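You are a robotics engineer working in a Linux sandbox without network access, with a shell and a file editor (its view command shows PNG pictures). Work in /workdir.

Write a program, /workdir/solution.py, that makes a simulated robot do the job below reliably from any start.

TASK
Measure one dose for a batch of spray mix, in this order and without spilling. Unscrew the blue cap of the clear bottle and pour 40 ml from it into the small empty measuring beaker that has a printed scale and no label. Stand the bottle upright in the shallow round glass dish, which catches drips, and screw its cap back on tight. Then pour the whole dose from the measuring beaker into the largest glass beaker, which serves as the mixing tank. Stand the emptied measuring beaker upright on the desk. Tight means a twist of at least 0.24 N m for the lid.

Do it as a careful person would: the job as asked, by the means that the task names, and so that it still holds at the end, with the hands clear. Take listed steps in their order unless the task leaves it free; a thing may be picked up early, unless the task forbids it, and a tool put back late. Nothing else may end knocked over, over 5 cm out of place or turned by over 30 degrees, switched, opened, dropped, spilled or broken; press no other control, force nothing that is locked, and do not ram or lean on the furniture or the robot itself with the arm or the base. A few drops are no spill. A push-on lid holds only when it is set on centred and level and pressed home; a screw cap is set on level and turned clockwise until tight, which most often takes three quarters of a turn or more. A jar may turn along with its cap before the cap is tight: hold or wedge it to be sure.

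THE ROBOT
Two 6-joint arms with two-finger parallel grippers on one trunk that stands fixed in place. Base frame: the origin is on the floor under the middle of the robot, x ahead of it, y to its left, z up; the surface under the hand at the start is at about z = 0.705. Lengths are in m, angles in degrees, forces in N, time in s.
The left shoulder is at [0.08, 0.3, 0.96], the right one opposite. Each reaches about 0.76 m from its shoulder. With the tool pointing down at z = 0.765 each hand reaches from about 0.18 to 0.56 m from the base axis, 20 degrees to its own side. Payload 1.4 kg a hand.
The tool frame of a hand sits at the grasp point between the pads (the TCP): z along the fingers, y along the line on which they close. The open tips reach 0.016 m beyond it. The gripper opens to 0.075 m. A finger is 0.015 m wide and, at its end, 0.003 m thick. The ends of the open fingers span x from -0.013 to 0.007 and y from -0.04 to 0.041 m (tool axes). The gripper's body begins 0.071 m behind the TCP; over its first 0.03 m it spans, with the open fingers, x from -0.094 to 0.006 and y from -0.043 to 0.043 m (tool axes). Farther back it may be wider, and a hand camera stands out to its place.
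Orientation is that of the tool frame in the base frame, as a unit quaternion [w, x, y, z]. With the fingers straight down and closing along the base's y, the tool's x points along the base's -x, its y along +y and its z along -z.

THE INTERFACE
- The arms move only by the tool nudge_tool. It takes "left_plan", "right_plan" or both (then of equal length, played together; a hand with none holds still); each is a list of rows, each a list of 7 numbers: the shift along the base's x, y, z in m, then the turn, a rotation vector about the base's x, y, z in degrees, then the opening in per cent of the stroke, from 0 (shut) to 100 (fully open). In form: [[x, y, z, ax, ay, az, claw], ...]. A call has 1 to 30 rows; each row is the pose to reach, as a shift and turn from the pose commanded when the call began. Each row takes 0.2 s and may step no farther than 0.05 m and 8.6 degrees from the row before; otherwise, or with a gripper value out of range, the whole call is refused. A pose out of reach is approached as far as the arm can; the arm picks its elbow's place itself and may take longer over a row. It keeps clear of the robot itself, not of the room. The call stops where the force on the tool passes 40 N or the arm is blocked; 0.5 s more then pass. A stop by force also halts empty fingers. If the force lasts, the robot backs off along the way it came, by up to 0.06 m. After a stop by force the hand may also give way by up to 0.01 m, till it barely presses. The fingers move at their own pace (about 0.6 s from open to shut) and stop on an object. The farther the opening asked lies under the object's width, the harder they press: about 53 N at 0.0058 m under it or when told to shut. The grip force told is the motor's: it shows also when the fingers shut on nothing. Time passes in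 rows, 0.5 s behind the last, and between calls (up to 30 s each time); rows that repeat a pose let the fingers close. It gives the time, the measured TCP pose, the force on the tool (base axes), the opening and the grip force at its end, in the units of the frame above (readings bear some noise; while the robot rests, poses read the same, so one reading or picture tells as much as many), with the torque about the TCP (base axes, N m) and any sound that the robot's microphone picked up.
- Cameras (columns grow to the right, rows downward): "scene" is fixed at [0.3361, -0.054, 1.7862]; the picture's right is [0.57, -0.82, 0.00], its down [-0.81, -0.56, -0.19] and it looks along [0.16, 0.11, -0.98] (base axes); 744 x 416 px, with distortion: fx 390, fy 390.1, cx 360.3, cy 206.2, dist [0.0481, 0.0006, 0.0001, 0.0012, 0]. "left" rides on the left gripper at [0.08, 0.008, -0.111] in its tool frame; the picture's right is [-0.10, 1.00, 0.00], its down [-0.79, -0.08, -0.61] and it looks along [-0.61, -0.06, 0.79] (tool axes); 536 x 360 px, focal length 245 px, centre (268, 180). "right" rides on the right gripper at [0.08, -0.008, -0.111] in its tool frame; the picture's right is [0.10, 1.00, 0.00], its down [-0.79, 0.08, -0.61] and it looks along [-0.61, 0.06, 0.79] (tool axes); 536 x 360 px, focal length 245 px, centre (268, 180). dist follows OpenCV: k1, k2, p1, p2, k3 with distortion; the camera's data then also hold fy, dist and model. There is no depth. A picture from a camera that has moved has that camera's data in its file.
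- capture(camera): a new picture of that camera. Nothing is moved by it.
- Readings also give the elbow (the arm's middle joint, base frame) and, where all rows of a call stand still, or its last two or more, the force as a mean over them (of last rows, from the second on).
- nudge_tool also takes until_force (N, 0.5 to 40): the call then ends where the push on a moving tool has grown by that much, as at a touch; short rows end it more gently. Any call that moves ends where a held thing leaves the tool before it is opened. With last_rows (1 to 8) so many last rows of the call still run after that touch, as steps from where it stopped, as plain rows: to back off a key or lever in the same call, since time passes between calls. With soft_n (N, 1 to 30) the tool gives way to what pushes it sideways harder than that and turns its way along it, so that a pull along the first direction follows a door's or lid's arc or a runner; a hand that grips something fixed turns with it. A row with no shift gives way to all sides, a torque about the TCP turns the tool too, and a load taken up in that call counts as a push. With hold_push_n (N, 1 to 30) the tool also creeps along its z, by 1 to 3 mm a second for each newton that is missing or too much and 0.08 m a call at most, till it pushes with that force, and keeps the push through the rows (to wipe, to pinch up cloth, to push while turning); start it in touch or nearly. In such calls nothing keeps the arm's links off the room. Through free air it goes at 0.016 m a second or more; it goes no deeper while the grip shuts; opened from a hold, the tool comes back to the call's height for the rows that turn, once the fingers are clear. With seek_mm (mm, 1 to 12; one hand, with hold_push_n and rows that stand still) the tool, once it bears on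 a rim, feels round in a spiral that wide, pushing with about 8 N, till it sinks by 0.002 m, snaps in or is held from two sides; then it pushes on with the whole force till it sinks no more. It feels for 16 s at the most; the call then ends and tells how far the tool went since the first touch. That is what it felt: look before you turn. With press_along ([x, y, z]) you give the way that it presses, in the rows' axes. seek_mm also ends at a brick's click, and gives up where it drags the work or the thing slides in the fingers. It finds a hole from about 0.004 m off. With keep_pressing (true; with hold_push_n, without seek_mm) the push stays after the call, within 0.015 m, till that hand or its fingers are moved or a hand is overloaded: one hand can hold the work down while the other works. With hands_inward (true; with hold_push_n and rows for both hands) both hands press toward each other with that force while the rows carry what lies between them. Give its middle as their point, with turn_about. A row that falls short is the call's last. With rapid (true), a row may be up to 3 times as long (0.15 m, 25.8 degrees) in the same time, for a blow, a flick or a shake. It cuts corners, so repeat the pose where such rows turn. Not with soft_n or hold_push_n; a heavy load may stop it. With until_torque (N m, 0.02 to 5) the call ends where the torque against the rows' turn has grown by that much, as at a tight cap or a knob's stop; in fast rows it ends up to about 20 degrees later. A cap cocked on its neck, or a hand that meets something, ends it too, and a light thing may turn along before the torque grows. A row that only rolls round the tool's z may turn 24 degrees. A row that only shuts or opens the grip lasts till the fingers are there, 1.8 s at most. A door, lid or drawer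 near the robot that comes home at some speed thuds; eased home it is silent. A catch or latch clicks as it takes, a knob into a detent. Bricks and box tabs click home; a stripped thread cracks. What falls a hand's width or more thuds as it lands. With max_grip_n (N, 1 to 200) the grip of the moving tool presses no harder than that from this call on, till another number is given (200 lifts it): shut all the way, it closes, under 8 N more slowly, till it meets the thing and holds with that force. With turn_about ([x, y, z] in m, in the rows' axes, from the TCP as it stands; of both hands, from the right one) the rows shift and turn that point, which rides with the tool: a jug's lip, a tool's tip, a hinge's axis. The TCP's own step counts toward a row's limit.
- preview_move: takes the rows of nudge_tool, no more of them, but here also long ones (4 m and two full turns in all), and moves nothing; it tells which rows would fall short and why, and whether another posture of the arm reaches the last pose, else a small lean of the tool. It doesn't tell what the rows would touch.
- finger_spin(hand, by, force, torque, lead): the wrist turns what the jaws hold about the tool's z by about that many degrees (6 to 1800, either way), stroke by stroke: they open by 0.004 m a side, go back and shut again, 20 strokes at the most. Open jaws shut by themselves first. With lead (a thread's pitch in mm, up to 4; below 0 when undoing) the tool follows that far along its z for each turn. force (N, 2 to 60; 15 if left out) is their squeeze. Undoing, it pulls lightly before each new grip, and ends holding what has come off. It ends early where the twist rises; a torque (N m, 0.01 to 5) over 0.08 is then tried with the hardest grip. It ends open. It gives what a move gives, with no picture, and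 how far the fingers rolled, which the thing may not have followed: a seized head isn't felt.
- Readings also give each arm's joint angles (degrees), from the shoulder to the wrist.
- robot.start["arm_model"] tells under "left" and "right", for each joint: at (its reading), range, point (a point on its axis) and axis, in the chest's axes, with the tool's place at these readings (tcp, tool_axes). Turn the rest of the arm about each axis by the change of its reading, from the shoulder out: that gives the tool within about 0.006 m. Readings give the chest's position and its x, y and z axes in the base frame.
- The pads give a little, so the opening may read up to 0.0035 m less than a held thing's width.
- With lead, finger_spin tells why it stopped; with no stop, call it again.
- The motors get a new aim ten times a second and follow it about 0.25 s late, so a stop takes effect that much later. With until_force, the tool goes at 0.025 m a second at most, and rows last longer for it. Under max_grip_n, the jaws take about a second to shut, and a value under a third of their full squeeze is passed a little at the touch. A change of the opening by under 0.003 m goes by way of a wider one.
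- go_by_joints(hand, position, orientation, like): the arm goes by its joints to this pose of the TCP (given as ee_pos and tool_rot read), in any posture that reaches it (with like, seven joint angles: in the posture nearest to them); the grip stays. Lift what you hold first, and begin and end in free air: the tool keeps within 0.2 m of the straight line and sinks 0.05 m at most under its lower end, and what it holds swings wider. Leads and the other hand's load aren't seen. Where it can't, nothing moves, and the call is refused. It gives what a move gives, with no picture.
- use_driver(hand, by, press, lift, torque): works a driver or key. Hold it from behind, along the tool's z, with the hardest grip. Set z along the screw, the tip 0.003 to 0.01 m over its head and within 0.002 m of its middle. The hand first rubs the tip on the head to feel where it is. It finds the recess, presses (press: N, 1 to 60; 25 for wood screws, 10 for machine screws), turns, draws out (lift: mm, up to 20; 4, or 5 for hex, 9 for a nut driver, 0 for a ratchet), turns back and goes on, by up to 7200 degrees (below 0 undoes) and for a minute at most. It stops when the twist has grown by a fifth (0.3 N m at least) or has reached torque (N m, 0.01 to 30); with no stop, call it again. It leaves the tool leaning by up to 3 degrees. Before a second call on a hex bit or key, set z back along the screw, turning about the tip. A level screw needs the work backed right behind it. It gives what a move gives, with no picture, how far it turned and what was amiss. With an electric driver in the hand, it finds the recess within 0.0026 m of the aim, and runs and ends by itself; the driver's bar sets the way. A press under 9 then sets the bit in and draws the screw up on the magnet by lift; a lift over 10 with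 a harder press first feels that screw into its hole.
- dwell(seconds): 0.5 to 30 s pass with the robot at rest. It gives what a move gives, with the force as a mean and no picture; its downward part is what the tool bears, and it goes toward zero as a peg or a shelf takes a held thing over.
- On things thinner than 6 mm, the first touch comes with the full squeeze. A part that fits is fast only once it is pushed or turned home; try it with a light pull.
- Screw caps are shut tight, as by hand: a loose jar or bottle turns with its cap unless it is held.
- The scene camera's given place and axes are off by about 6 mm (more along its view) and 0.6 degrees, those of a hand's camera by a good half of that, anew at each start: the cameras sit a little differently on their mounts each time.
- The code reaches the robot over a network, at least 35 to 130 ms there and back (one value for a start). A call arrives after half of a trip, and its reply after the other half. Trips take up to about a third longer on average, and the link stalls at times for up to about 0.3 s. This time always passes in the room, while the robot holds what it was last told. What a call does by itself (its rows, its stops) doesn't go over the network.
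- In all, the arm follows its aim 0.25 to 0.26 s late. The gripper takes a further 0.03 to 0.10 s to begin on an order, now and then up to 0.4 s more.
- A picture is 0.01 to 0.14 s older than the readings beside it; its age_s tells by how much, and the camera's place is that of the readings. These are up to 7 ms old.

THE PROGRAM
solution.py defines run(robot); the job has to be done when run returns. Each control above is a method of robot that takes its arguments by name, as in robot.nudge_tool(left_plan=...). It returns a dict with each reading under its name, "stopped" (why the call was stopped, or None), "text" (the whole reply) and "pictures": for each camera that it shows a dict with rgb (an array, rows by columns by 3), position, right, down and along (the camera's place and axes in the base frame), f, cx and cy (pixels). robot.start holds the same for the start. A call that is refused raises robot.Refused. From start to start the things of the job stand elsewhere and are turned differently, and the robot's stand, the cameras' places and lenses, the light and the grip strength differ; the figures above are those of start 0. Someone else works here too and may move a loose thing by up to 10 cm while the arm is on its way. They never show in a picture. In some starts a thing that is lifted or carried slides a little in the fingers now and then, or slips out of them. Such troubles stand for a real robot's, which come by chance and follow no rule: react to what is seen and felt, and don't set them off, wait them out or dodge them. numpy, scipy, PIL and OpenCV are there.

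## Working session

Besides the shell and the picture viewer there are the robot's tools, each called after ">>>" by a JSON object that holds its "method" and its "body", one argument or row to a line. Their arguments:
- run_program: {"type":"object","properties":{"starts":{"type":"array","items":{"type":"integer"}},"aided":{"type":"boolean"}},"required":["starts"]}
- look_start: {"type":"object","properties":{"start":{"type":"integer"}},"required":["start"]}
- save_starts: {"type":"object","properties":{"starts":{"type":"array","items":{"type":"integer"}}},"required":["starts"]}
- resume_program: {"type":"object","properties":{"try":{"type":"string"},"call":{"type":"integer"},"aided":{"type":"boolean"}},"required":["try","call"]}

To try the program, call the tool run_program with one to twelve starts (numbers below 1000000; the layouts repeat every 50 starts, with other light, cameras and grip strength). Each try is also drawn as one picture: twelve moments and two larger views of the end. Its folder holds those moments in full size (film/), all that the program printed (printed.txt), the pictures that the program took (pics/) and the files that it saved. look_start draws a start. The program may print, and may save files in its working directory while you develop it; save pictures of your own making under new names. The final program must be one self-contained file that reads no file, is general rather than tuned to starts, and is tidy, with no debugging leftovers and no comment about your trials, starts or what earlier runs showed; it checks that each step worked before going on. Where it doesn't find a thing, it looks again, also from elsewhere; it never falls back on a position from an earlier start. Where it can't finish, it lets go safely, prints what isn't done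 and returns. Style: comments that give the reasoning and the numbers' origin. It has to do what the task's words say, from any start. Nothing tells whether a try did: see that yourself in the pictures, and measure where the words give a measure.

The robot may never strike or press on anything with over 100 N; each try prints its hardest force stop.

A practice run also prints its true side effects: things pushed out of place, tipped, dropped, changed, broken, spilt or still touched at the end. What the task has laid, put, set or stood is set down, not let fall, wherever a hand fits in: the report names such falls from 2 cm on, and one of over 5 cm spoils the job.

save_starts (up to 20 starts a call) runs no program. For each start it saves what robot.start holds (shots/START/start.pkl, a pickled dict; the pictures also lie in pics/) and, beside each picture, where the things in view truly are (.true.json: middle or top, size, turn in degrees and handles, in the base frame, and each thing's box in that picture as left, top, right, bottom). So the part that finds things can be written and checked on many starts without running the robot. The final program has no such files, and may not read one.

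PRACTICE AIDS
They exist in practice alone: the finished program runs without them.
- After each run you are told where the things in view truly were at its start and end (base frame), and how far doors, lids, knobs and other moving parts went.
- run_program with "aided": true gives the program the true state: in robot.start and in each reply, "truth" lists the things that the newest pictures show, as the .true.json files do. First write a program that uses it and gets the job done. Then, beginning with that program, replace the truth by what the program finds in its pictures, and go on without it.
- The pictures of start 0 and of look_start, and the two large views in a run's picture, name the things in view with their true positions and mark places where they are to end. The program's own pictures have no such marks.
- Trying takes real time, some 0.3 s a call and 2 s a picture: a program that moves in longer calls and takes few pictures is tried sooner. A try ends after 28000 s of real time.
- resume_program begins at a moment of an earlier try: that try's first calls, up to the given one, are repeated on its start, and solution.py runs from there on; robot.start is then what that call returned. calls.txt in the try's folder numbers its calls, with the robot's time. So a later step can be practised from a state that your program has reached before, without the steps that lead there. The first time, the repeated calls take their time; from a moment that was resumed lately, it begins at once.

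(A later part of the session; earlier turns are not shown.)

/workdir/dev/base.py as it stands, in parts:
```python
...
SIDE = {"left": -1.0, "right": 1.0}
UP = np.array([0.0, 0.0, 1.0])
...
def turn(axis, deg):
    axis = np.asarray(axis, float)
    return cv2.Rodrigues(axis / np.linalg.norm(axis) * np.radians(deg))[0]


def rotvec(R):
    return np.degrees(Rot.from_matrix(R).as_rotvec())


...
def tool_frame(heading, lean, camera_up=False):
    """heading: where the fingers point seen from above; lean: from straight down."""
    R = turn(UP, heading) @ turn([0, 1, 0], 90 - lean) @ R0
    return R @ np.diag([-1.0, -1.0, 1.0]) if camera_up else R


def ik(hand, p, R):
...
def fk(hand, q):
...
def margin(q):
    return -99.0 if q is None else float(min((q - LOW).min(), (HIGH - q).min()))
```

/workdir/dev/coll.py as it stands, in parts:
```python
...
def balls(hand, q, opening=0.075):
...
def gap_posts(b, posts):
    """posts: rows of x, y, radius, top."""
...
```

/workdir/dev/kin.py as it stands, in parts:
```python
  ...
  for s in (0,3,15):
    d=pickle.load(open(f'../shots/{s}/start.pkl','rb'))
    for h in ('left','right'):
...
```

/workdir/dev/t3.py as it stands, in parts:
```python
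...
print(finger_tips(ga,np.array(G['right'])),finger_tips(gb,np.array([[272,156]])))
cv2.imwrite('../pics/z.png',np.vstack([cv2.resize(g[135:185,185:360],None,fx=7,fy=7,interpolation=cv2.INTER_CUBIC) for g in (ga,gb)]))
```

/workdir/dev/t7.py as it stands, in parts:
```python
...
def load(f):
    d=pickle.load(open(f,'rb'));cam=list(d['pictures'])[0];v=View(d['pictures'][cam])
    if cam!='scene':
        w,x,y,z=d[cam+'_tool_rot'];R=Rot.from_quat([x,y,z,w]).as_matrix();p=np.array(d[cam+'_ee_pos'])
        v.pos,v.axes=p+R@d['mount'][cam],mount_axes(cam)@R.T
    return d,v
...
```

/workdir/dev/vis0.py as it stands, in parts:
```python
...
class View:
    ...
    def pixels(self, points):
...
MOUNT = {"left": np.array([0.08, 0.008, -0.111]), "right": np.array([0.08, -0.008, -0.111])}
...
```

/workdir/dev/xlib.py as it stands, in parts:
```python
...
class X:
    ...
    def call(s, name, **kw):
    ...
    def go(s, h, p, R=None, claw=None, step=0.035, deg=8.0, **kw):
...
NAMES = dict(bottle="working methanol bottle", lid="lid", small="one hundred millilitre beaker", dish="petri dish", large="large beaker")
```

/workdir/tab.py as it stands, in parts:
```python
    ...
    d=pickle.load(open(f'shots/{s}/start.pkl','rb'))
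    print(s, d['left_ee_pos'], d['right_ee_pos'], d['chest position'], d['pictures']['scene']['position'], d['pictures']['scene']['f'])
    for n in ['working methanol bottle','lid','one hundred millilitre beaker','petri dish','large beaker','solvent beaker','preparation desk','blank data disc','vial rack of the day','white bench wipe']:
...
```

```bash
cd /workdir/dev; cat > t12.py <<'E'
exec(open('base.py').read()+open('vis0.py').read())
import pickle,json
ims=[]
for s in (0,2,5,8,9,12,14,17):
    d=pickle.load(open(f'../shots/{s}/start.pkl','rb'));v=View(d['pictures']['scene'])
    X,Y=np.meshgrid(np.arange(0.76,0.22,-0.0015),np.arange(0.42,-0.52,-0.0015),indexing='ij')
    px=v.pixels(np.stack([X,Y,X*0+0.74],-1)).astype(np.float32)
    im=cv2.remap(v.rgb,px[...,0],px[...,1],cv2.INTER_CUBIC).clip(0,255).astype(np.uint8)[...,::-1].copy()
    cv2.putText(im,'%d f%.0f'%(s,v.f),(3,14),0,0.5,(0,0,255),1);ims.append(im)
cv2.imwrite('../pics/z.png',np.vstack([np.hstack(ims[i:i+2]) for i in range(0,8,2)]))
E
python3 t12.py
```

```text
(no output)
```

View /workdir/pics/z.png

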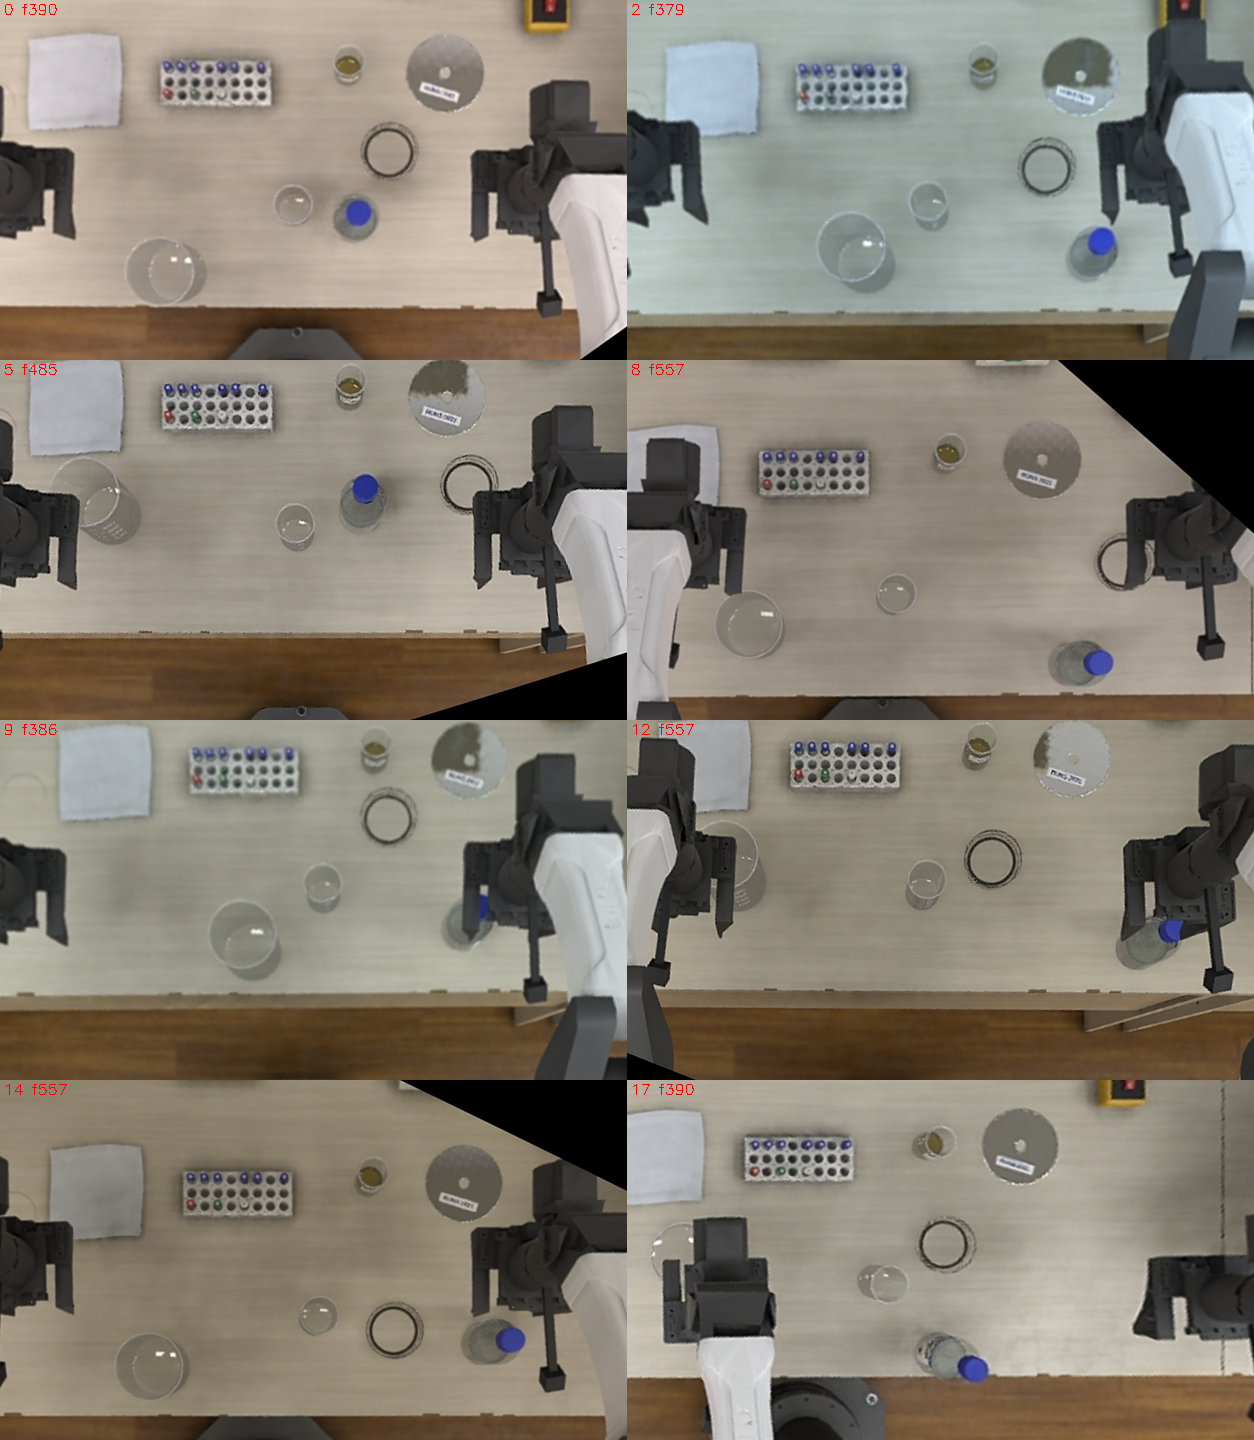

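```bash
cd /workdir/dev; cat > e8.py <<'E'


def run(robot):
    x = X(robot)
    quiet = lambda *a, **k: None
    x.show = quiet

    def both(goal):
        qs = {h: (ik(h, *x.aim[h]), ik(h, *goal[h])) for h in goal}
        n = 2
        while True:
            P = {h: [fk(h, a + (b - a) * k / n)[:2] for k in range(n + 1)] for h, (a, b) in qs.items()}
            if all(np.linalg.norm(v[k][0] - v[k - 1][0]) < 0.045 and np.linalg.norm(rotvec(v[k][1] @ v[k - 1][1].T)) < 8.3 for v in P.values() for k in range(1, n + 1)):
                break
            n += 1
        for i in range(1, n + 1, 30):
            kw = {h + "_plan": [[*map(float, p - x.aim[h][0]), *map(float, rotvec(R @ x.aim[h][1].T)), 100.0] for p, R in P[h][i:i + 30]] for h in goal}
            x.call("nudge_tool", **kw)
            for h in goal:
                x.aim[h] = P[h][i:i + 30][-1]

    def pic(cam, tag):
        import io, contextlib
        with contextlib.redirect_stdout(io.StringIO()):
            x.pic(cam, tag)
    pickle.dump(robot.start, open("start.pkl", "wb"))
    both({h: (np.array([0.19, -0.40 * s, 0.93]), tool_frame(-35 * s, 0)) for h, s in SIDE.items()})
    for c in ("scene", "left", "right"):
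        pic(c, "aside")
    T = {k: np.array(x.T[n]["centre"]) for k, n in NAMES.items() if n in x.T}
    if len(T) < 5:
        print("missing", set(NAMES) - set(T))
        return
    rad = lambda h, p: np.degrees(np.arctan2(p[1] + 0.3 * SIDE[h], p[0] - 0.06))
    fw = lambda a: turn(UP, a) @ [1, 0, 0]

    def best(h, cands):
        return max(cands, key=lambda c: min(margin(ik(h, *c)), 20))
    hr = rad("right", T["lid"])
    gr = best("right", [(T["lid"] - 0.02 * fw(hr + d) + [0, 0, 0.06], tool_frame(hr + d, 58, True)) for d in (70, 60, 50, 40, 30)])
    hl = rad("left", T["large"])
    gl = best("left", [(np.r_[(T["large"] - 0.13 * fw(hl + d))[:2], 0.93], tool_frame(hl + d, 50, True)) for d in (-60, -45, -30)])
    both({"right": gr, "left": gl})
    pic("right", "cap")
    pic("left", "large")
    hr = rad("right", T["dish"])
    gr = best("right", [(np.r_[(T["dish"] - 0.12 * fw(hr + d))[:2], 0.885], tool_frame(hr + d, 58, True)) for d in (70, 60, 50, 40, 30)])
    B = np.r_[T["small"][:2], 0.727]
    posts = [[*T["large"][:2], 0.047, 0.83], [*T["lid"][:2], 0.034, 0.842], [*B[:2], 0.028, 0.777]]
    c = []
    for az in range(75, 181, 15):
        for dh in (-25, 25):
            cam = B + 0.22 * (turn(UP, az) @ np.array([np.cos(np.radians(27)), 0, np.sin(np.radians(27))]))
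            R = tool_frame(az + 180 + dh, 45)
            q = ik("left", cam - R @ MOUNT["left"], R)
            if margin(q) > 10:
                c.append((min(gap_posts(balls("left", q), posts), 0.03) - 1e-5 * abs(az - 100), cam - R @ MOUNT["left"], R))
    g, p, R = max(c, key=lambda a: a[0])
    both({"right": gr, "left": (np.r_[p[:2], 0.92], R)})
    pic("right", "dish")
    if g > 0.012:
        x.go("left", p)
    pic("left", "small")
    pic("scene", "end")
E
cat base.py vis0.py coll.py rec.py xlib.py e8.py > ../solution.py; python3 -c "
exec(open('base.py').read())
import pickle
for h,s in SIDE.items(): print(ik(h,np.array([0.19, -0.40 * s, 0.93]), tool_frame(-35 * s, 0)))
for s in range(20):
    d=pickle.load(open(f'../shots/{s}/start.pkl','rb'));print(np.round(d['pictures']['scene']['position'],2),d['left_ee_pos'],d['right_ee_pos']) if s in(5,8,12,15,17,19) else 0
"
```

```text
[-37.02535067 -13.10966881 127.56745192  65.54221689  90.
  -2.02535067]
[-37.02535067 -13.10966881 127.56745192  65.54221689  90.
  -2.02535067]
[ 0.25 -0.06  1.76] [0.3978, 0.2986, 0.8863] [0.3978, -0.3001, 0.8845]
[0.28 0.13 1.85] [0.3959, 0.2974, 0.8859] [0.3977, -0.2999, 0.8846]
[0.18 0.1  1.79] [0.3991, 0.3001, 0.8852] [0.398, -0.3033, 0.8848]
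[ 0.1  -0.27  1.79] [0.3977, 0.2997, 0.8853] [0.2662, -0.5846, 0.887]
[0.53 0.39 1.76] [0.3991, 0.3008, 0.885] [0.3993, -0.2997, 0.8847]
[0.76 0.03 1.77] [0.3939, 0.3015, 0.891] [0.3945, -0.2993, 0.8845]
```

>>> {"method": "run_program", "body": {
  "starts": [52,55,58,59,62,64,65,67,68,69],
  "aided": true
}}

```text
start 52: the program ran to its end; ended at 12 s after 12 calls; force stops 0; side effects: none; picture: runs/009_start52/film.png
truly, at the start (base frame, m): working methanol bottle middle [0.377, -0.258, 0.771], turned 0.0 degrees; one hundred millilitre beaker middle [0.45, -0.02, 0.741], turned -90.0 degrees; petri dish middle [0.518, -0.196, 0.712], turned -40.0 degrees; large beaker middle [0.373, 0.081, 0.768], turned 91.0 degrees; preparation desk middle [0.7, 0.325, 0.354], turned -90.0 degrees; lid middle [0.377, -0.258, 0.833], turned 0.0 degrees; white bench wipe middle [0.644, 0.318, 0.708], its own corners [[0.57, 0.386, 0.708], [0.576, 0.249, 0.71], [0.714, 0.25, 0.708], [0.707, 0.388, 0.71]], 100% lying open; red-capped sample vial middle [0.62, 0.17, 0.725], turned -110.0 degrees; blank data disc middle [0.66, -0.25, 0.706], turned -107.0 degrees; green-capped standard vial middle [0.62, 0.13, 0.725], turned -101.0 degrees; sample vial middle [0.66, 0.17, 0.725], turned -72.0 degrees; sample vial middle [0.66, 0.15, 0.725], turned -85.0 degrees; white-capped blank vial middle [0.62, 0.09, 0.725], turned -74.0 degrees; solvent beaker middle [0.63, 0.52, 0.741], turned -90.0 degrees; sample vial middle [0.66, 0.13, 0.725], turned -98.0 degrees; vial rack of the day middle [0.64, 0.1, 0.714], turned -90.0 degrees
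truly, at the end (base frame, m): working methanol bottle middle [0.377, -0.258, 0.771], turned 0.0 degrees; one hundred millilitre beaker middle [0.45, -0.02, 0.741], turned -90.0 degrees; petri dish middle [0.518, -0.196, 0.712], turned -40.0 degrees; large beaker middle [0.373, 0.081, 0.768], turned 91.0 degrees; preparation desk middle [0.7, 0.325, 0.354], turned -90.0 degrees; lid middle [0.377, -0.258, 0.833], turned 0.0 degrees; blank data disc middle [0.66, -0.25, 0.706], turned -107.0 degrees; extract beaker middle [0.66, -0.1, 0.735], turned -90.0 degrees; white-capped blank vial middle [0.62, 0.09, 0.725], turned -74.0 degrees; sample vial middle [0.66, 0.03, 0.725], turned -96.0 degrees; sniffer switch middle [0.755, -0.4, 0.736], turned to -7.0 degrees (shut -7.0, open 7.0); sample vial middle [0.66, 0.07, 0.725], turned -70.0 degrees; green-capped standard vial middle [0.62, 0.13, 0.725], turned -101.0 degrees; vial rack of the day middle [0.64, 0.1, 0.714], turned -90.0 degrees; sample vial middle [0.66, 0.09, 0.725], turned -107.0 degrees; gas sniffer middle [0.86, -0.4, 0.719], turned -90.0 degrees
truly, parts that move: timer clear key slides from 0 (shut) to 2 (open) mm: -0 at the start, -0 to -0 on the way, -0 at the end; timer start key slides from 0 (shut) to 2 (open) mm: -0 at the start, -0 to -0 on the way, -0 at the end; sniffer switch turns from -7 (shut) to 7 (open) degrees: -7 at the start, -7 to -7 on the way, -7 at the end

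start 55: the program ran to its end; ended at 12 s after 12 calls; force stops 0; side effects: none; picture: runs/009_start55/film.png
truly, at the start (base frame, m): working methanol bottle middle [0.532, -0.117, 0.771], turned 47.0 degrees; one hundred millilitre beaker middle [0.5, -0.02, 0.741], turned -90.0 degrees; petri dish middle [0.574, -0.282, 0.712], turned -174.0 degrees; large beaker middle [0.529, 0.263, 0.768], turned -75.0 degrees; preparation desk middle [0.75, 0.325, 0.354], turned -90.0 degrees; lid middle [0.532, -0.117, 0.833], turned 47.0 degrees; red-capped sample vial middle [0.67, 0.17, 0.725], turned -110.0 degrees; white bench wipe middle [0.694, 0.318, 0.708], its own corners [[0.62, 0.386, 0.708], [0.626, 0.249, 0.71], [0.764, 0.25, 0.708], [0.757, 0.388, 0.71]], 100% lying open; green-capped standard vial middle [0.67, 0.13, 0.725], turned -101.0 degrees; blank data disc middle [0.71, -0.25, 0.706], turned -107.0 degrees; sample vial middle [0.71, 0.17, 0.725], turned -72.0 degrees; white-capped blank vial middle [0.67, 0.09, 0.725], turned -74.0 degrees; sample vial middle [0.71, 0.15, 0.725], turned -85.0 degrees; solvent beaker middle [0.68, 0.52, 0.741], turned -90.0 degrees; sample vial middle [0.71, 0.13, 0.725], turned -98.0 degrees; vial rack of the day middle [0.69, 0.1, 0.714], turned -90.0 degrees
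truly, at the end (base frame, m): working methanol bottle middle [0.532, -0.117, 0.771], turned 47.0 degrees; one hundred millilitre beaker middle [0.5, -0.02, 0.741], turned -90.0 degrees; petri dish middle [0.574, -0.282, 0.712], turned -174.0 degrees; large beaker middle [0.529, 0.263, 0.768], turned -75.0 degrees; preparation desk middle [0.75, 0.325, 0.354], turned -90.0 degrees; lid middle [0.532, -0.117, 0.833], turned 47.0 degrees; vial rack of the day middle [0.69, 0.1, 0.714], turned -90.0 degrees; blank data disc middle [0.71, -0.25, 0.706], turned -107.0 degrees; sample vial middle [0.71, 0.03, 0.725], turned -96.0 degrees; sample vial middle [0.71, 0.07, 0.725], turned -70.0 degrees; sample vial middle [0.71, 0.09, 0.725], turned -107.0 degrees; sniffer switch middle [0.805, -0.4, 0.736], turned to -7.0 degrees (shut -7.0, open 7.0); extract beaker middle [0.71, -0.1, 0.735], turned -90.0 degrees; gas sniffer middle [0.91, -0.4, 0.719], turned -90.0 degrees; timer clear key middle [0.856, -0.23, 0.736], slid to -0.0 (shut 0.0, open 0.002); white bench wipe middle [0.694, 0.318, 0.708], its own corners [[0.62, 0.386, 0.708], [0.626, 0.249, 0.71], [0.764, 0.25, 0.708], [0.757, 0.388, 0.71]], 100% lying open
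truly, parts that move: timer min key slides from 0 (shut) to 2 (open) mm: -0 at the start, -0 to -0 on the way, -0 at the end; sniffer switch turns from -7 (shut) to 7 (open) degrees: -7 at the start, -7 to -7 on the way, -7 at the end; timer clear key slides from 0 (shut) to 2 (open) mm: -0 at the start, -0 to -0 on the way, -0 at the end

start 58: the program ran to its end; ended at 14 s after 12 calls; force stops 0; side effects: none; picture: runs/009_start58/film.png
truly, at the start (base frame, m): working methanol bottle middle [0.297, -0.239, 0.771], turned 56.0 degrees; one hundred millilitre beaker middle [0.4, 0.03, 0.741], turned -90.0 degrees; petri dish middle [0.452, -0.323, 0.712], turned -136.0 degrees; large beaker middle [0.353, 0.24, 0.768], turned -98.0 degrees; preparation desk middle [0.65, 0.375, 0.354], turned -90.0 degrees; lid middle [0.297, -0.239, 0.833], turned 56.0 degrees; red-capped sample vial middle [0.57, 0.22, 0.725], turned -110.0 degrees; green-capped standard vial middle [0.57, 0.18, 0.725], turned -101.0 degrees; white bench wipe middle [0.594, 0.368, 0.708], its own corners [[0.52, 0.436, 0.708], [0.526, 0.299, 0.71], [0.664, 0.3, 0.708], [0.657, 0.438, 0.71]], 100% lying open; sample vial middle [0.61, 0.22, 0.725], turned -72.0 degrees; white-capped blank vial middle [0.57, 0.14, 0.725], turned -74.0 degrees; sample vial middle [0.61, 0.2, 0.725], turned -85.0 degrees; sample vial middle [0.61, 0.18, 0.725], turned -98.0 degrees; blank data disc middle [0.61, -0.2, 0.706], turned -107.0 degrees; vial rack of the day middle [0.59, 0.15, 0.714], turned -90.0 degrees; sample vial middle [0.61, 0.14, 0.725], turned -107.0 degrees
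truly, at the end (base frame, m): working methanol bottle middle [0.297, -0.239, 0.771], turned 56.0 degrees; one hundred millilitre beaker middle [0.4, 0.03, 0.741], turned -90.0 degrees; petri dish middle [0.452, -0.323, 0.712], turned -136.0 degrees; large beaker middle [0.353, 0.24, 0.768], turned -98.0 degrees; preparation desk middle [0.65, 0.375, 0.354], turned -90.0 degrees; lid middle [0.297, -0.239, 0.833], turned 56.0 degrees; white-capped blank vial middle [0.57, 0.14, 0.725], turned -74.0 degrees; green-capped standard vial middle [0.57, 0.18, 0.725], turned -101.0 degrees; sample vial middle [0.61, 0.08, 0.725], turned -96.0 degrees; vial rack of the day middle [0.59, 0.15, 0.714], turned -90.0 degrees; extract beaker middle [0.61, -0.05, 0.735], turned -90.0 degrees; sample vial middle [0.61, 0.12, 0.725], turned -70.0 degrees; sample vial middle [0.61, 0.14, 0.725], turned -107.0 degrees; red-capped sample vial middle [0.57, 0.22, 0.725], turned -110.0 degrees; blank data disc middle [0.61, -0.2, 0.706], turned -107.0 degrees; sample vial middle [0.61, 0.18, 0.725], turned -98.0 degrees
truly, parts that move: white chromatograph oven door turns from 0 (shut) to 100 (open) degrees: 0 at the start, 0 to 0 on the way, 0 at the end; sniffer switch turns from -7 (shut) to 7 (open) degrees: -7 at the start, -7 to -7 on the way, -7 at the end
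    TEXT ['the right forearm leant on something, up to 14 N']
    TEXT ['the right forearm leant on something, up to 7 N']

start 59: the program ran to its end; ended at 12 s after 12 calls; force stops 0; side effects: none; picture: runs/009_start59/film.png
truly, at the start (base frame, m): working methanol bottle middle [0.446, -0.286, 0.771], turned -3.0 degrees; one hundred millilitre beaker middle [0.5, -0.07, 0.741], turned -90.0 degrees; petri dish middle [0.62, -0.172, 0.712], turned -101.0 degrees; large beaker middle [0.414, 0.041, 0.768], turned 176.0 degrees; preparation desk middle [0.75, 0.275, 0.354], turned -90.0 degrees; lid middle [0.446, -0.286, 0.833], turned -3.0 degrees; white bench wipe middle [0.694, 0.268, 0.708], its own corners [[0.62, 0.336, 0.708], [0.626, 0.199, 0.71], [0.764, 0.2, 0.708], [0.757, 0.338, 0.71]], 100% lying open; blank data disc middle [0.71, -0.3, 0.706], turned -107.0 degrees; solvent beaker middle [0.68, 0.47, 0.741], turned -90.0 degrees; red-capped sample vial middle [0.67, 0.12, 0.725], turned -110.0 degrees; extract beaker middle [0.71, -0.15, 0.735], turned -90.0 degrees; green-capped standard vial middle [0.67, 0.08, 0.725], turned -101.0 degrees; sample vial middle [0.71, 0.12, 0.725], turned -72.0 degrees; sample vial middle [0.71, 0.1, 0.725], turned -85.0 degrees; white-capped blank vial middle [0.67, 0.04, 0.725], turned -74.0 degrees; sample vial middle [0.71, 0.08, 0.725], turned -98.0 degrees
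truly, at the end (base frame, m): working methanol bottle middle [0.446, -0.286, 0.771], turned -3.0 degrees; one hundred millilitre beaker middle [0.5, -0.07, 0.741], turned -90.0 degrees; petri dish middle [0.62, -0.172, 0.712], turned -101.0 degrees; large beaker middle [0.414, 0.041, 0.768], turned 176.0 degrees; preparation desk middle [0.75, 0.275, 0.354], turned -90.0 degrees; lid middle [0.446, -0.286, 0.833], turned -3.0 degrees; blank data disc middle [0.71, -0.3, 0.706], turned -107.0 degrees; extract beaker middle [0.71, -0.15, 0.735], turned -90.0 degrees; sniffer switch middle [0.805, -0.45, 0.736], turned to -7.0 degrees (shut -7.0, open 7.0); timer clear key middle [0.856, -0.28, 0.736], slid to -0.0 (shut 0.0, open 0.002); timer start key middle [0.856, -0.25, 0.736], slid to -0.0 (shut 0.0, open 0.002); white-capped blank vial middle [0.67, 0.04, 0.725], turned -74.0 degrees; timer min key middle [0.856, -0.22, 0.736], slid to -0.0 (shut 0.0, open 0.002); sample vial middle [0.71, -0.02, 0.725], turned -96.0 degrees; bench timer middle [0.88, -0.25, 0.735], turned -90.0 degrees; vial rack of the day middle [0.69, 0.05, 0.714], turned -90.0 degrees
truly, parts that move: sniffer switch turns from -7 (shut) to 7 (open) degrees: -7 at the start, -7 to -7 on the way, -7 at the end; timer clear key slides from 0 (shut) to 2 (open) mm: -0 at the start, -0 to -0 on the way, -0 at the end; timer start key slides from 0 (shut) to 2 (open) mm: -0 at the start, -0 to -0 on the way, -0 at the end; timer min key slides from 0 (shut) to 2 (open) mm: -0 at the start, -0 to -0 on the way, -0 at the end

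start 62: the program ran to its end; ended at 13 s after 12 calls; force stops 0; side effects: none; picture: runs/009_start62/film.png
truly, at the start (base frame, m): working methanol bottle middle [0.417, -0.351, 0.771], turned 50.0 degrees; one hundred millilitre beaker middle [0.5, -0.02, 0.741], turned -90.0 degrees; petri dish middle [0.551, -0.127, 0.712], turned 17.0 degrees; large beaker middle [0.515, 0.265, 0.768], turned -86.0 degrees; preparation desk middle [0.75, 0.325, 0.354], turned -90.0 degrees; lid middle [0.417, -0.351, 0.833], turned 50.0 degrees; red-capped sample vial middle [0.67, 0.17, 0.725], turned -110.0 degrees; white bench wipe middle [0.694, 0.318, 0.708], its own corners [[0.62, 0.386, 0.708], [0.626, 0.249, 0.71], [0.764, 0.25, 0.708], [0.757, 0.388, 0.71]], 100% lying open; green-capped standard vial middle [0.67, 0.13, 0.725], turned -101.0 degrees; blank data disc middle [0.71, -0.25, 0.706], turned -107.0 degrees; sample vial middle [0.71, 0.17, 0.725], turned -72.0 degrees; white-capped blank vial middle [0.67, 0.09, 0.725], turned -74.0 degrees; sample vial middle [0.71, 0.15, 0.725], turned -85.0 degrees; solvent beaker middle [0.68, 0.52, 0.741], turned -90.0 degrees; sample vial middle [0.71, 0.13, 0.725], turned -98.0 degrees; vial rack of the day middle [0.69, 0.1, 0.714], turned -90.0 degrees
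truly, at the end (base frame, m): working methanol bottle middle [0.417, -0.351, 0.771], turned 50.0 degrees; one hundred millilitre beaker middle [0.5, -0.02, 0.741], turned -90.0 degrees; petri dish middle [0.551, -0.127, 0.712], turned 17.0 degrees; large beaker middle [0.515, 0.265, 0.768], turned -86.0 degrees; preparation desk middle [0.75, 0.325, 0.354], turned -90.0 degrees; lid middle [0.417, -0.351, 0.833], turned 50.0 degrees; blank data disc middle [0.71, -0.25, 0.706], turned -107.0 degrees; white-capped blank vial middle [0.67, 0.09, 0.725], turned -74.0 degrees; green-capped standard vial middle [0.67, 0.13, 0.725], turned -101.0 degrees; extract beaker middle [0.71, -0.1, 0.735], turned -90.0 degrees; vial rack of the day middle [0.69, 0.1, 0.714], turned -90.0 degrees; red-capped sample vial middle [0.67, 0.17, 0.725], turned -110.0 degrees; sample vial middle [0.71, 0.03, 0.725], turned -96.0 degrees; sample vial middle [0.71, 0.07, 0.725], turned -70.0 degrees; sample vial middle [0.71, 0.09, 0.725], turned -107.0 degrees; sample vial middle [0.71, 0.13, 0.725], turned -98.0 degrees
truly, parts that move: sniffer switch turns from -7 (shut) to 7 (open) degrees: -7 at the start, -7 to -7 on the way, -7 at the end

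start 64: the program ran to its end; ended at 14 s after 12 calls; force stops 0; side effects: none; picture: runs/009_start64/film.png
truly, at the start (base frame, m): working methanol bottle middle [0.362, -0.327, 0.771], turned 51.0 degrees; one hundred millilitre beaker middle [0.4, -0.07, 0.741], turned -90.0 degrees; petri dish middle [0.382, -0.191, 0.712], turned -149.0 degrees; large beaker middle [0.325, 0.169, 0.768], turned -83.0 degrees; preparation desk middle [0.65, 0.275, 0.354], turned -90.0 degrees; lid middle [0.362, -0.327, 0.833], turned 51.0 degrees; white bench wipe middle [0.594, 0.268, 0.708], its own corners [[0.52, 0.336, 0.708], [0.526, 0.199, 0.71], [0.664, 0.2, 0.708], [0.657, 0.338, 0.71]], 100% lying open; blank data disc middle [0.61, -0.3, 0.706], turned -107.0 degrees; solvent beaker middle [0.58, 0.47, 0.741], turned -90.0 degrees; red-capped sample vial middle [0.57, 0.12, 0.725], turned -110.0 degrees; extract beaker middle [0.61, -0.15, 0.735], turned -90.0 degrees; sample vial middle [0.61, 0.12, 0.725], turned -72.0 degrees; green-capped standard vial middle [0.57, 0.08, 0.725], turned -101.0 degrees; sample vial middle [0.61, 0.1, 0.725], turned -85.0 degrees; sample vial middle [0.61, 0.08, 0.725], turned -98.0 degrees; white-capped blank vial middle [0.57, 0.04, 0.725], turned -74.0 degrees
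truly, at the end (base frame, m): working methanol bottle middle [0.362, -0.327, 0.771], turned 51.0 degrees; one hundred millilitre beaker middle [0.4, -0.07, 0.741], turned -90.0 degrees; petri dish middle [0.382, -0.191, 0.712], turned -149.0 degrees; large beaker middle [0.325, 0.169, 0.768], turned -83.0 degrees; preparation desk middle [0.65, 0.275, 0.354], turned -90.0 degrees; lid middle [0.362, -0.327, 0.833], turned 51.0 degrees; white-capped blank vial middle [0.57, 0.04, 0.725], turned -74.0 degrees; vial rack of the day middle [0.59, 0.05, 0.714], turned -90.0 degrees; sample vial middle [0.61, 0.02, 0.725], turned -70.0 degrees; sample vial middle [0.61, 0.04, 0.725], turned -107.0 degrees; sample vial middle [0.61, -0.02, 0.725], turned -96.0 degrees; sample vial middle [0.61, 0.1, 0.725], turned -85.0 degrees; sample vial middle [0.61, 0.12, 0.725], turned -72.0 degrees; blank data disc middle [0.61, -0.3, 0.706], turned -107.0 degrees; extract beaker middle [0.61, -0.15, 0.735], turned -90.0 degrees; white bench wipe middle [0.594, 0.268, 0.708], its own corners [[0.52, 0.336, 0.708], [0.526, 0.199, 0.71], [0.664, 0.2, 0.708], [0.657, 0.338, 0.71]], 100% lying open
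truly, parts that move: sniffer switch turns from -7 (shut) to 7 (open) degrees: -7 at the start, -7 to -7 on the way, -7 at the end

start 65: the program ran to its end; ended at 13 s after 12 calls; force stops 0; side effects: none; picture: runs/009_start65/film.png
truly, at the start (base frame, m): working methanol bottle middle [0.485, -0.369, 0.771], turned 87.0 degrees; one hundred millilitre beaker middle [0.45, -0.07, 0.741], turned -90.0 degrees; petri dish middle [0.519, -0.224, 0.712], turned -18.0 degrees; large beaker middle [0.435, 0.23, 0.768], turned 83.0 degrees; preparation desk middle [0.7, 0.275, 0.354], turned -90.0 degrees; white bench wipe middle [0.644, 0.268, 0.708], its own corners [[0.57, 0.336, 0.708], [0.576, 0.199, 0.71], [0.714, 0.2, 0.708], [0.707, 0.338, 0.71]], 100% lying open; lid middle [0.485, -0.369, 0.833], turned 87.0 degrees; solvent beaker middle [0.63, 0.47, 0.741], turned -90.0 degrees; red-capped sample vial middle [0.62, 0.12, 0.725], turned -110.0 degrees; white chromatograph oven door middle [0.357, -0.903, 0.957], turned to 0.0 degrees (shut 0.0, open 100.0); green-capped standard vial middle [0.62, 0.08, 0.725], turned -101.0 degrees; sample vial middle [0.66, 0.12, 0.725], turned -72.0 degrees; sample vial middle [0.66, 0.1, 0.725], turned -85.0 degrees; sample vial middle [0.66, 0.08, 0.725], turned -98.0 degrees; white-capped blank vial middle [0.62, 0.04, 0.725], turned -74.0 degrees; vial rack of the day middle [0.64, 0.05, 0.714], turned -90.0 degrees
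truly, at the end (base frame, m): working methanol bottle middle [0.485, -0.369, 0.771], turned 87.0 degrees; one hundred millilitre beaker middle [0.45, -0.07, 0.741], turned -90.0 degrees; petri dish middle [0.519, -0.224, 0.712], turned -18.0 degrees; large beaker middle [0.435, 0.23, 0.768], turned 83.0 degrees; preparation desk middle [0.7, 0.275, 0.354], turned -90.0 degrees; lid middle [0.485, -0.369, 0.833], turned 87.0 degrees; white-capped blank vial middle [0.62, 0.04, 0.725], turned -74.0 degrees; blank data disc middle [0.66, -0.3, 0.706], turned -107.0 degrees; green-capped standard vial middle [0.62, 0.08, 0.725], turned -101.0 degrees; vial rack of the day middle [0.64, 0.05, 0.714], turned -90.0 degrees; red-capped sample vial middle [0.62, 0.12, 0.725], turned -110.0 degrees; sample vial middle [0.66, -0.02, 0.725], turned -96.0 degrees; sample vial middle [0.66, 0.02, 0.725], turned -70.0 degrees; sample vial middle [0.66, 0.04, 0.725], turned -107.0 degrees; sample vial middle [0.66, 0.08, 0.725], turned -98.0 degrees; extract beaker middle [0.66, -0.15, 0.735], turned -90.0 degrees
truly, parts that move: white chromatograph oven door turns from 0 (shut) to 100 (open) degrees: 0 at the start, 0 to 0 on the way, 0 at the end; sniffer switch turns from -7 (shut) to 7 (open) degrees: -7 at the start, -7 to -7 on the way, -7 at the end; timer clear key slides from 0 (shut) to 2 (open) mm: -0 at the start, -0 to -0 on the way, -0 at the end; timer start key slides from 0 (shut) to 2 (open) mm: -0 at the start, -0 to -0 on the way, -0 at the end

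start 67: the program ran to its end; ended at 13 s after 12 calls; force stops 0; side effects: none; picture: runs/009_start67/film.png
truly, at the start (base frame, m): working methanol bottle middle [0.338, -0.065, 0.771], turned 126.0 degrees; one hundred millilitre beaker middle [0.45, 0.03, 0.741], turned -90.0 degrees; petri dish middle [0.507, -0.08, 0.712], turned -164.0 degrees; large beaker middle [0.494, 0.334, 0.768], turned -29.0 degrees; preparation desk middle [0.7, 0.375, 0.354], turned -90.0 degrees; lid middle [0.338, -0.065, 0.833], turned 126.0 degrees; red-capped sample vial middle [0.62, 0.22, 0.725], turned -110.0 degrees; green-capped standard vial middle [0.62, 0.18, 0.725], turned -101.0 degrees; white bench wipe middle [0.644, 0.368, 0.708], its own corners [[0.57, 0.436, 0.708], [0.576, 0.299, 0.71], [0.714, 0.3, 0.708], [0.707, 0.438, 0.71]], 100% lying open; white-capped blank vial middle [0.62, 0.14, 0.725], turned -74.0 degrees; sample vial middle [0.66, 0.22, 0.725], turned -72.0 degrees; sample vial middle [0.66, 0.2, 0.725], turned -85.0 degrees; sample vial middle [0.66, 0.18, 0.725], turned -98.0 degrees; blank data disc middle [0.66, -0.2, 0.706], turned -107.0 degrees; vial rack of the day middle [0.64, 0.15, 0.714], turned -90.0 degrees; sample vial middle [0.66, 0.14, 0.725], turned -107.0 degrees
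truly, at the end (base frame, m): working methanol bottle middle [0.338, -0.065, 0.771], turned 126.0 degrees; one hundred millilitre beaker middle [0.45, 0.03, 0.741], turned -90.0 degrees; petri dish middle [0.507, -0.08, 0.712], turned -164.0 degrees; large beaker middle [0.494, 0.334, 0.768], turned -29.0 degrees; preparation desk middle [0.7, 0.375, 0.354], turned -90.0 degrees; lid middle [0.338, -0.065, 0.833], turned 126.0 degrees; blank data disc middle [0.66, -0.2, 0.706], turned -107.0 degrees; extract beaker middle [0.66, -0.05, 0.735], turned -90.0 degrees; white-capped blank vial middle [0.62, 0.14, 0.725], turned -74.0 degrees; green-capped standard vial middle [0.62, 0.18, 0.725], turned -101.0 degrees; vial rack of the day middle [0.64, 0.15, 0.714], turned -90.0 degrees; sample vial middle [0.66, 0.08, 0.725], turned -96.0 degrees; sample vial middle [0.66, 0.12, 0.725], turned -70.0 degrees; sample vial middle [0.66, 0.14, 0.725], turned -107.0 degrees; sample vial middle [0.66, 0.18, 0.725], turned -98.0 degrees; sample vial middle [0.66, 0.2, 0.725], turned -85.0 degrees
truly, parts that move: white chromatograph oven door turns from 0 (shut) to 100 (open) degrees: 0 at the start, 0 to 0 on the way, 0 at the end; sniffer switch turns from -7 (shut) to 7 (open) degrees: -7 at the start, -7 to -7 on the way, -7 at the end; timer clear key slides from 0 (shut) to 2 (open) mm: -0 at the start, -0 to -0 on the way, -0 at the end; timer start key slides from 0 (shut) to 2 (open) mm: -0 at the start, -0 to -0 on the way, -0 at the end; timer min key slides from 0 (shut) to 2 (open) mm: -0 at the start, -0 to -0 on the way, -0 at the end

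start 68: the program ran to its end; ended at 14 s after 12 calls; force stops 0; side effects: none; picture: runs/009_start68/film.png
truly, at the start (base frame, m): working methanol bottle middle [0.41, -0.231, 0.771], turned -151.0 degrees; one hundred millilitre beaker middle [0.45, -0.07, 0.741], turned -90.0 degrees; petri dish middle [0.511, -0.421, 0.712], turned 41.0 degrees; large beaker middle [0.368, 0.174, 0.768], turned -142.0 degrees; preparation desk middle [0.7, 0.275, 0.354], turned -90.0 degrees; lid middle [0.41, -0.231, 0.833], turned -151.0 degrees; white bench wipe middle [0.644, 0.268, 0.708], its own corners [[0.57, 0.336, 0.708], [0.576, 0.199, 0.71], [0.714, 0.2, 0.708], [0.707, 0.338, 0.71]], 100% lying open; blank data disc middle [0.66, -0.3, 0.706], turned -107.0 degrees; solvent beaker middle [0.63, 0.47, 0.741], turned -90.0 degrees; red-capped sample vial middle [0.62, 0.12, 0.725], turned -110.0 degrees; extract beaker middle [0.66, -0.15, 0.735], turned -90.0 degrees; green-capped standard vial middle [0.62, 0.08, 0.725], turned -101.0 degrees; sample vial middle [0.66, 0.12, 0.725], turned -72.0 degrees; sample vial middle [0.66, 0.1, 0.725], turned -85.0 degrees; white-capped blank vial middle [0.62, 0.04, 0.725], turned -74.0 degrees; sample vial middle [0.66, 0.08, 0.725], turned -98.0 degrees
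truly, at the end (base frame, m): working methanol bottle middle [0.41, -0.231, 0.771], turned -151.0 degrees; one hundred millilitre beaker middle [0.45, -0.07, 0.741], turned -90.0 degrees; petri dish middle [0.511, -0.421, 0.712], turned 41.0 degrees; large beaker middle [0.368, 0.174, 0.768], turned -142.0 degrees; preparation desk middle [0.7, 0.275, 0.354], turned -90.0 degrees; white-capped blank vial middle [0.62, 0.04, 0.725], turned -74.0 degrees; green-capped standard vial middle [0.62, 0.08, 0.725], turned -101.0 degrees; red-capped sample vial middle [0.62, 0.12, 0.725], turned -110.0 degrees; vial rack of the day middle [0.64, 0.05, 0.714], turned -90.0 degrees; lid middle [0.41, -0.231, 0.833], turned -151.0 degrees; sample vial middle [0.66, 0.02, 0.725], turned -70.0 degrees; sample vial middle [0.66, 0.04, 0.725], turned -107.0 degrees; sample vial middle [0.66, -0.02, 0.725], turned -96.0 degrees; sample vial middle [0.66, 0.08, 0.725], turned -98.0 degrees; sample vial middle [0.66, 0.1, 0.725], turned -85.0 degrees; sample vial middle [0.66, 0.12, 0.725], turned -72.0 degrees
    TEXT ['left hand out of reach, approached as far as the arm can: row 28 (row 28: joint 4 at its end (1 is at the shoulder); short by 0.006 m and 3.0 degrees)']

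start 69: the program ran to its end; ended at 13 s after 12 calls; force stops 0; side effects: none; picture: runs/009_start69/film.png
truly, at the start (base frame, m): working methanol bottle middle [0.517, -0.186, 0.771], turned 105.0 degrees; one hundred millilitre beaker middle [0.45, -0.02, 0.741], turned -90.0 degrees; petri dish middle [0.538, -0.36, 0.712], turned 91.0 degrees; large beaker middle [0.475, 0.288, 0.768], turned 53.0 degrees; preparation desk middle [0.7, 0.325, 0.354], turned -90.0 degrees; lid middle [0.517, -0.186, 0.833], turned 105.0 degrees; red-capped sample vial middle [0.62, 0.17, 0.725], turned -110.0 degrees; white bench wipe middle [0.644, 0.318, 0.708], its own corners [[0.57, 0.386, 0.708], [0.576, 0.249, 0.71], [0.714, 0.25, 0.708], [0.707, 0.388, 0.71]], 100% lying open; blank data disc middle [0.66, -0.25, 0.706], turned -107.0 degrees; green-capped standard vial middle [0.62, 0.13, 0.725], turned -101.0 degrees; sample vial middle [0.66, 0.17, 0.725], turned -72.0 degrees; sample vial middle [0.66, 0.15, 0.725], turned -85.0 degrees; white-capped blank vial middle [0.62, 0.09, 0.725], turned -74.0 degrees; solvent beaker middle [0.63, 0.52, 0.741], turned -90.0 degrees; sample vial middle [0.66, 0.13, 0.725], turned -98.0 degrees; vial rack of the day middle [0.64, 0.1, 0.714], turned -90.0 degrees
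truly, at the end (base frame, m): working methanol bottle middle [0.517, -0.186, 0.771], turned 105.0 degrees; one hundred millilitre beaker middle [0.45, -0.02, 0.741], turned -90.0 degrees; petri dish middle [0.538, -0.36, 0.712], turned 91.0 degrees; large beaker middle [0.475, 0.288, 0.768], turned 53.0 degrees; preparation desk middle [0.7, 0.325, 0.354], turned -90.0 degrees; lid middle [0.517, -0.186, 0.833], turned 105.0 degrees; white-capped blank vial middle [0.62, 0.09, 0.725], turned -74.0 degrees; green-capped standard vial middle [0.62, 0.13, 0.725], turned -101.0 degrees; vial rack of the day middle [0.64, 0.1, 0.714], turned -90.0 degrees; red-capped sample vial middle [0.62, 0.17, 0.725], turned -110.0 degrees; sample vial middle [0.66, 0.03, 0.725], turned -96.0 degrees; sample vial middle [0.66, 0.07, 0.725], turned -70.0 degrees; sample vial middle [0.66, 0.09, 0.725], turned -107.0 degrees; sample vial middle [0.66, 0.13, 0.725], turned -98.0 degrees; sample vial middle [0.66, 0.15, 0.725], turned -85.0 degrees; sniffer switch middle [0.755, -0.4, 0.736], turned to -7.0 degrees (shut -7.0, open 7.0)
truly, parts that move: timer start key slides from 0 (shut) to 2 (open) mm: -0 at the start, -0 to -0 on the way, -0 at the end; timer clear key slides from 0 (shut) to 2 (open) mm: -0 at the start, -0 to -0 on the way, -0 at the end; timer min key slides from 0 (shut) to 2 (open) mm: -0 at the start, -0 to -0 on the way, -0 at the end; sniffer switch turns from -7 (shut) to 7 (open) degrees: -7 at the start, -7 to -7 on the way, -7 at the end
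```

```bash
cd /workdir/runs; ls -d 0*; for d in 009* 01*; do stat -c '%y %n' $d/start.pkl $d/film.png | cut -c12-19,36-; done
```

```text
002_start1
003_start7
004_start7
005_start7
006_start7
007_start7
008_start7
009_start52
009_start55
009_start58
009_start59
009_start62
009_start64
009_start65
009_start67
009_start68
009_start69
13:06:52 009_start52/start.pkl
00:00:00 009_start52/film.png
13:10:43 009_start55/start.pkl
00:00:00 009_start55/film.png
13:08:48 009_start58/start.pkl
00:00:00 009_start58/film.png
13:09:57 009_start59/start.pkl
00:00:00 009_start59/film.png
13:06:53 009_start62/start.pkl
00:00:00 009_start62/film.png
13:06:51 009_start64/start.pkl
00:00:00 009_start64/film.png
13:08:51 009_start65/start.pkl
00:00:00 009_start65/film.png
13:08:46 009_start67/start.pkl
00:00:00 009_start67/film.png
13:06:49 009_start68/start.pkl
00:00:00 009_start68/film.png
13:07:59 009_start69/start.pkl
00:00:00 009_start69/film.pngstat: cannot statx '01*/start.pkl': No such file or directory
stat: cannot statx '01*/film.png': No such file or directory
```

```bash
cd /workdir/runs/009_start58
cat printed.txt; cat calls.txt | tr '\n' ';'; ls film; python3 - <<'E'
import pickle,glob
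for f in sorted(glob.glob('p*right*.pkl')):
    d=pickle.load(open(f,'rb'));print(f,d['right_ee_pos'],d['right_joint angles'],d['right_elbow'])
T={}
for f in glob.glob('../009*/p*.pkl'):
    d=pickle.load(open(f,'rb'));k=d['T']['preparation desk']['centre']
    for n,t in d['T'].items():
        if 'vial' not in n and 'key' not in n: T[n]=([round(a-b,3) for a,b in zip(t['centre'][:2],k)],t['centre'][2],t.get('size'),t.get('yaw'),t.get('foot_top_z'))
for n,t in T.items(): print(n,t)
E
```

```text
    TEXT ['the right forearm leant on something, up to 14 N']
    TEXT ['the right forearm leant on something, up to 7 N']
1 2.0 s nudge_tool;2 2.1 s capture;3 2.3 s capture;4 2.5 s capture;5 5.9 s nudge_tool;6 6.0 s capture;7 6.2 s capture;8 11.7 s nudge_tool;9 11.8 s capture;10 13.3 s nudge_tool;11 13.4 s capture;12 13.5 s capture;00_0s.png
01_0s.png
02_2s.png
03_2s.png
04_2s.png
05_12s.png
06_12s.png
07_14s.png
08_14s.png
09_14s.png
10_14s.png
11_14s.png
p004_right_aside.pkl [0.1914, -0.4018, 0.9299] [-36.7, -12.6, 0.0, 127.2, 65.4, 90.6, -1.8] [0.0313, -0.2768, 1.2196]
p006_right_cap.pkl [0.2941, -0.2603, 0.8927] [-29.4, 24.6, 0.0, 129.2, 59.1, 39.6, 49.8] [0.1718, -0.3641, 1.2024]
p009_right_dish.pkl [0.3832, -0.4151, 0.8873] [-47.1, 37.9, 0.0, 105.6, 59.2, 35.4, 63.3] [0.1858, -0.4309, 1.1701]
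working methanol bottle ([-0.29, -0.506], 0.771, [0.066, 0.066, 0.133], -151.0, [0.705, 0.838])
one hundred millilitre beaker ([-0.25, -0.345], 0.741, [0.056, 0.053, 0.072], -90.0, [0.705, 0.777])
petri dish ([-0.189, -0.696], 0.712, [0.088, 0.088, 0.014], 41.0, [0.705, 0.719])
large beaker ([-0.332, -0.101], 0.768, [0.094, 0.09, 0.125], -142.0, [0.705, 0.83])
preparation desk ([0.0, 0.0], 0.354, [1.789, 0.8, 0.701], -90.0, [0.004, 0.705])
lid ([-0.29, -0.506], 0.833, [0.034, 0.034, 0.016], -151.0, [0.825, 0.841])
white bench wipe ([-0.056, -0.007], 0.708, None, None, None)
blank data disc ([-0.04, -0.575], 0.706, [0.12, 0.12, 0.002], -107.0, [0.705, 0.707])
solvent beaker ([-0.07, 0.195], 0.741, [0.056, 0.053, 0.072], -90.0, [0.705, 0.777])
extract beaker ([-0.04, -0.425], 0.735, [0.046, 0.044, 0.06], -90.0, [0.705, 0.765])
sniffer switch ([0.055, -0.725], 0.736, None, None, None)
gas sniffer ([0.16, -0.725], 0.719, [0.064, 0.28, 0.028], -90.0, [0.705, 0.733])
white chromatograph oven door ([-0.343, -1.178], 0.957, None, None, None)
bench timer ([0.13, -0.525], 0.735, [0.11, 0.06, 0.06], -90.0, [0.705, 0.765])
```

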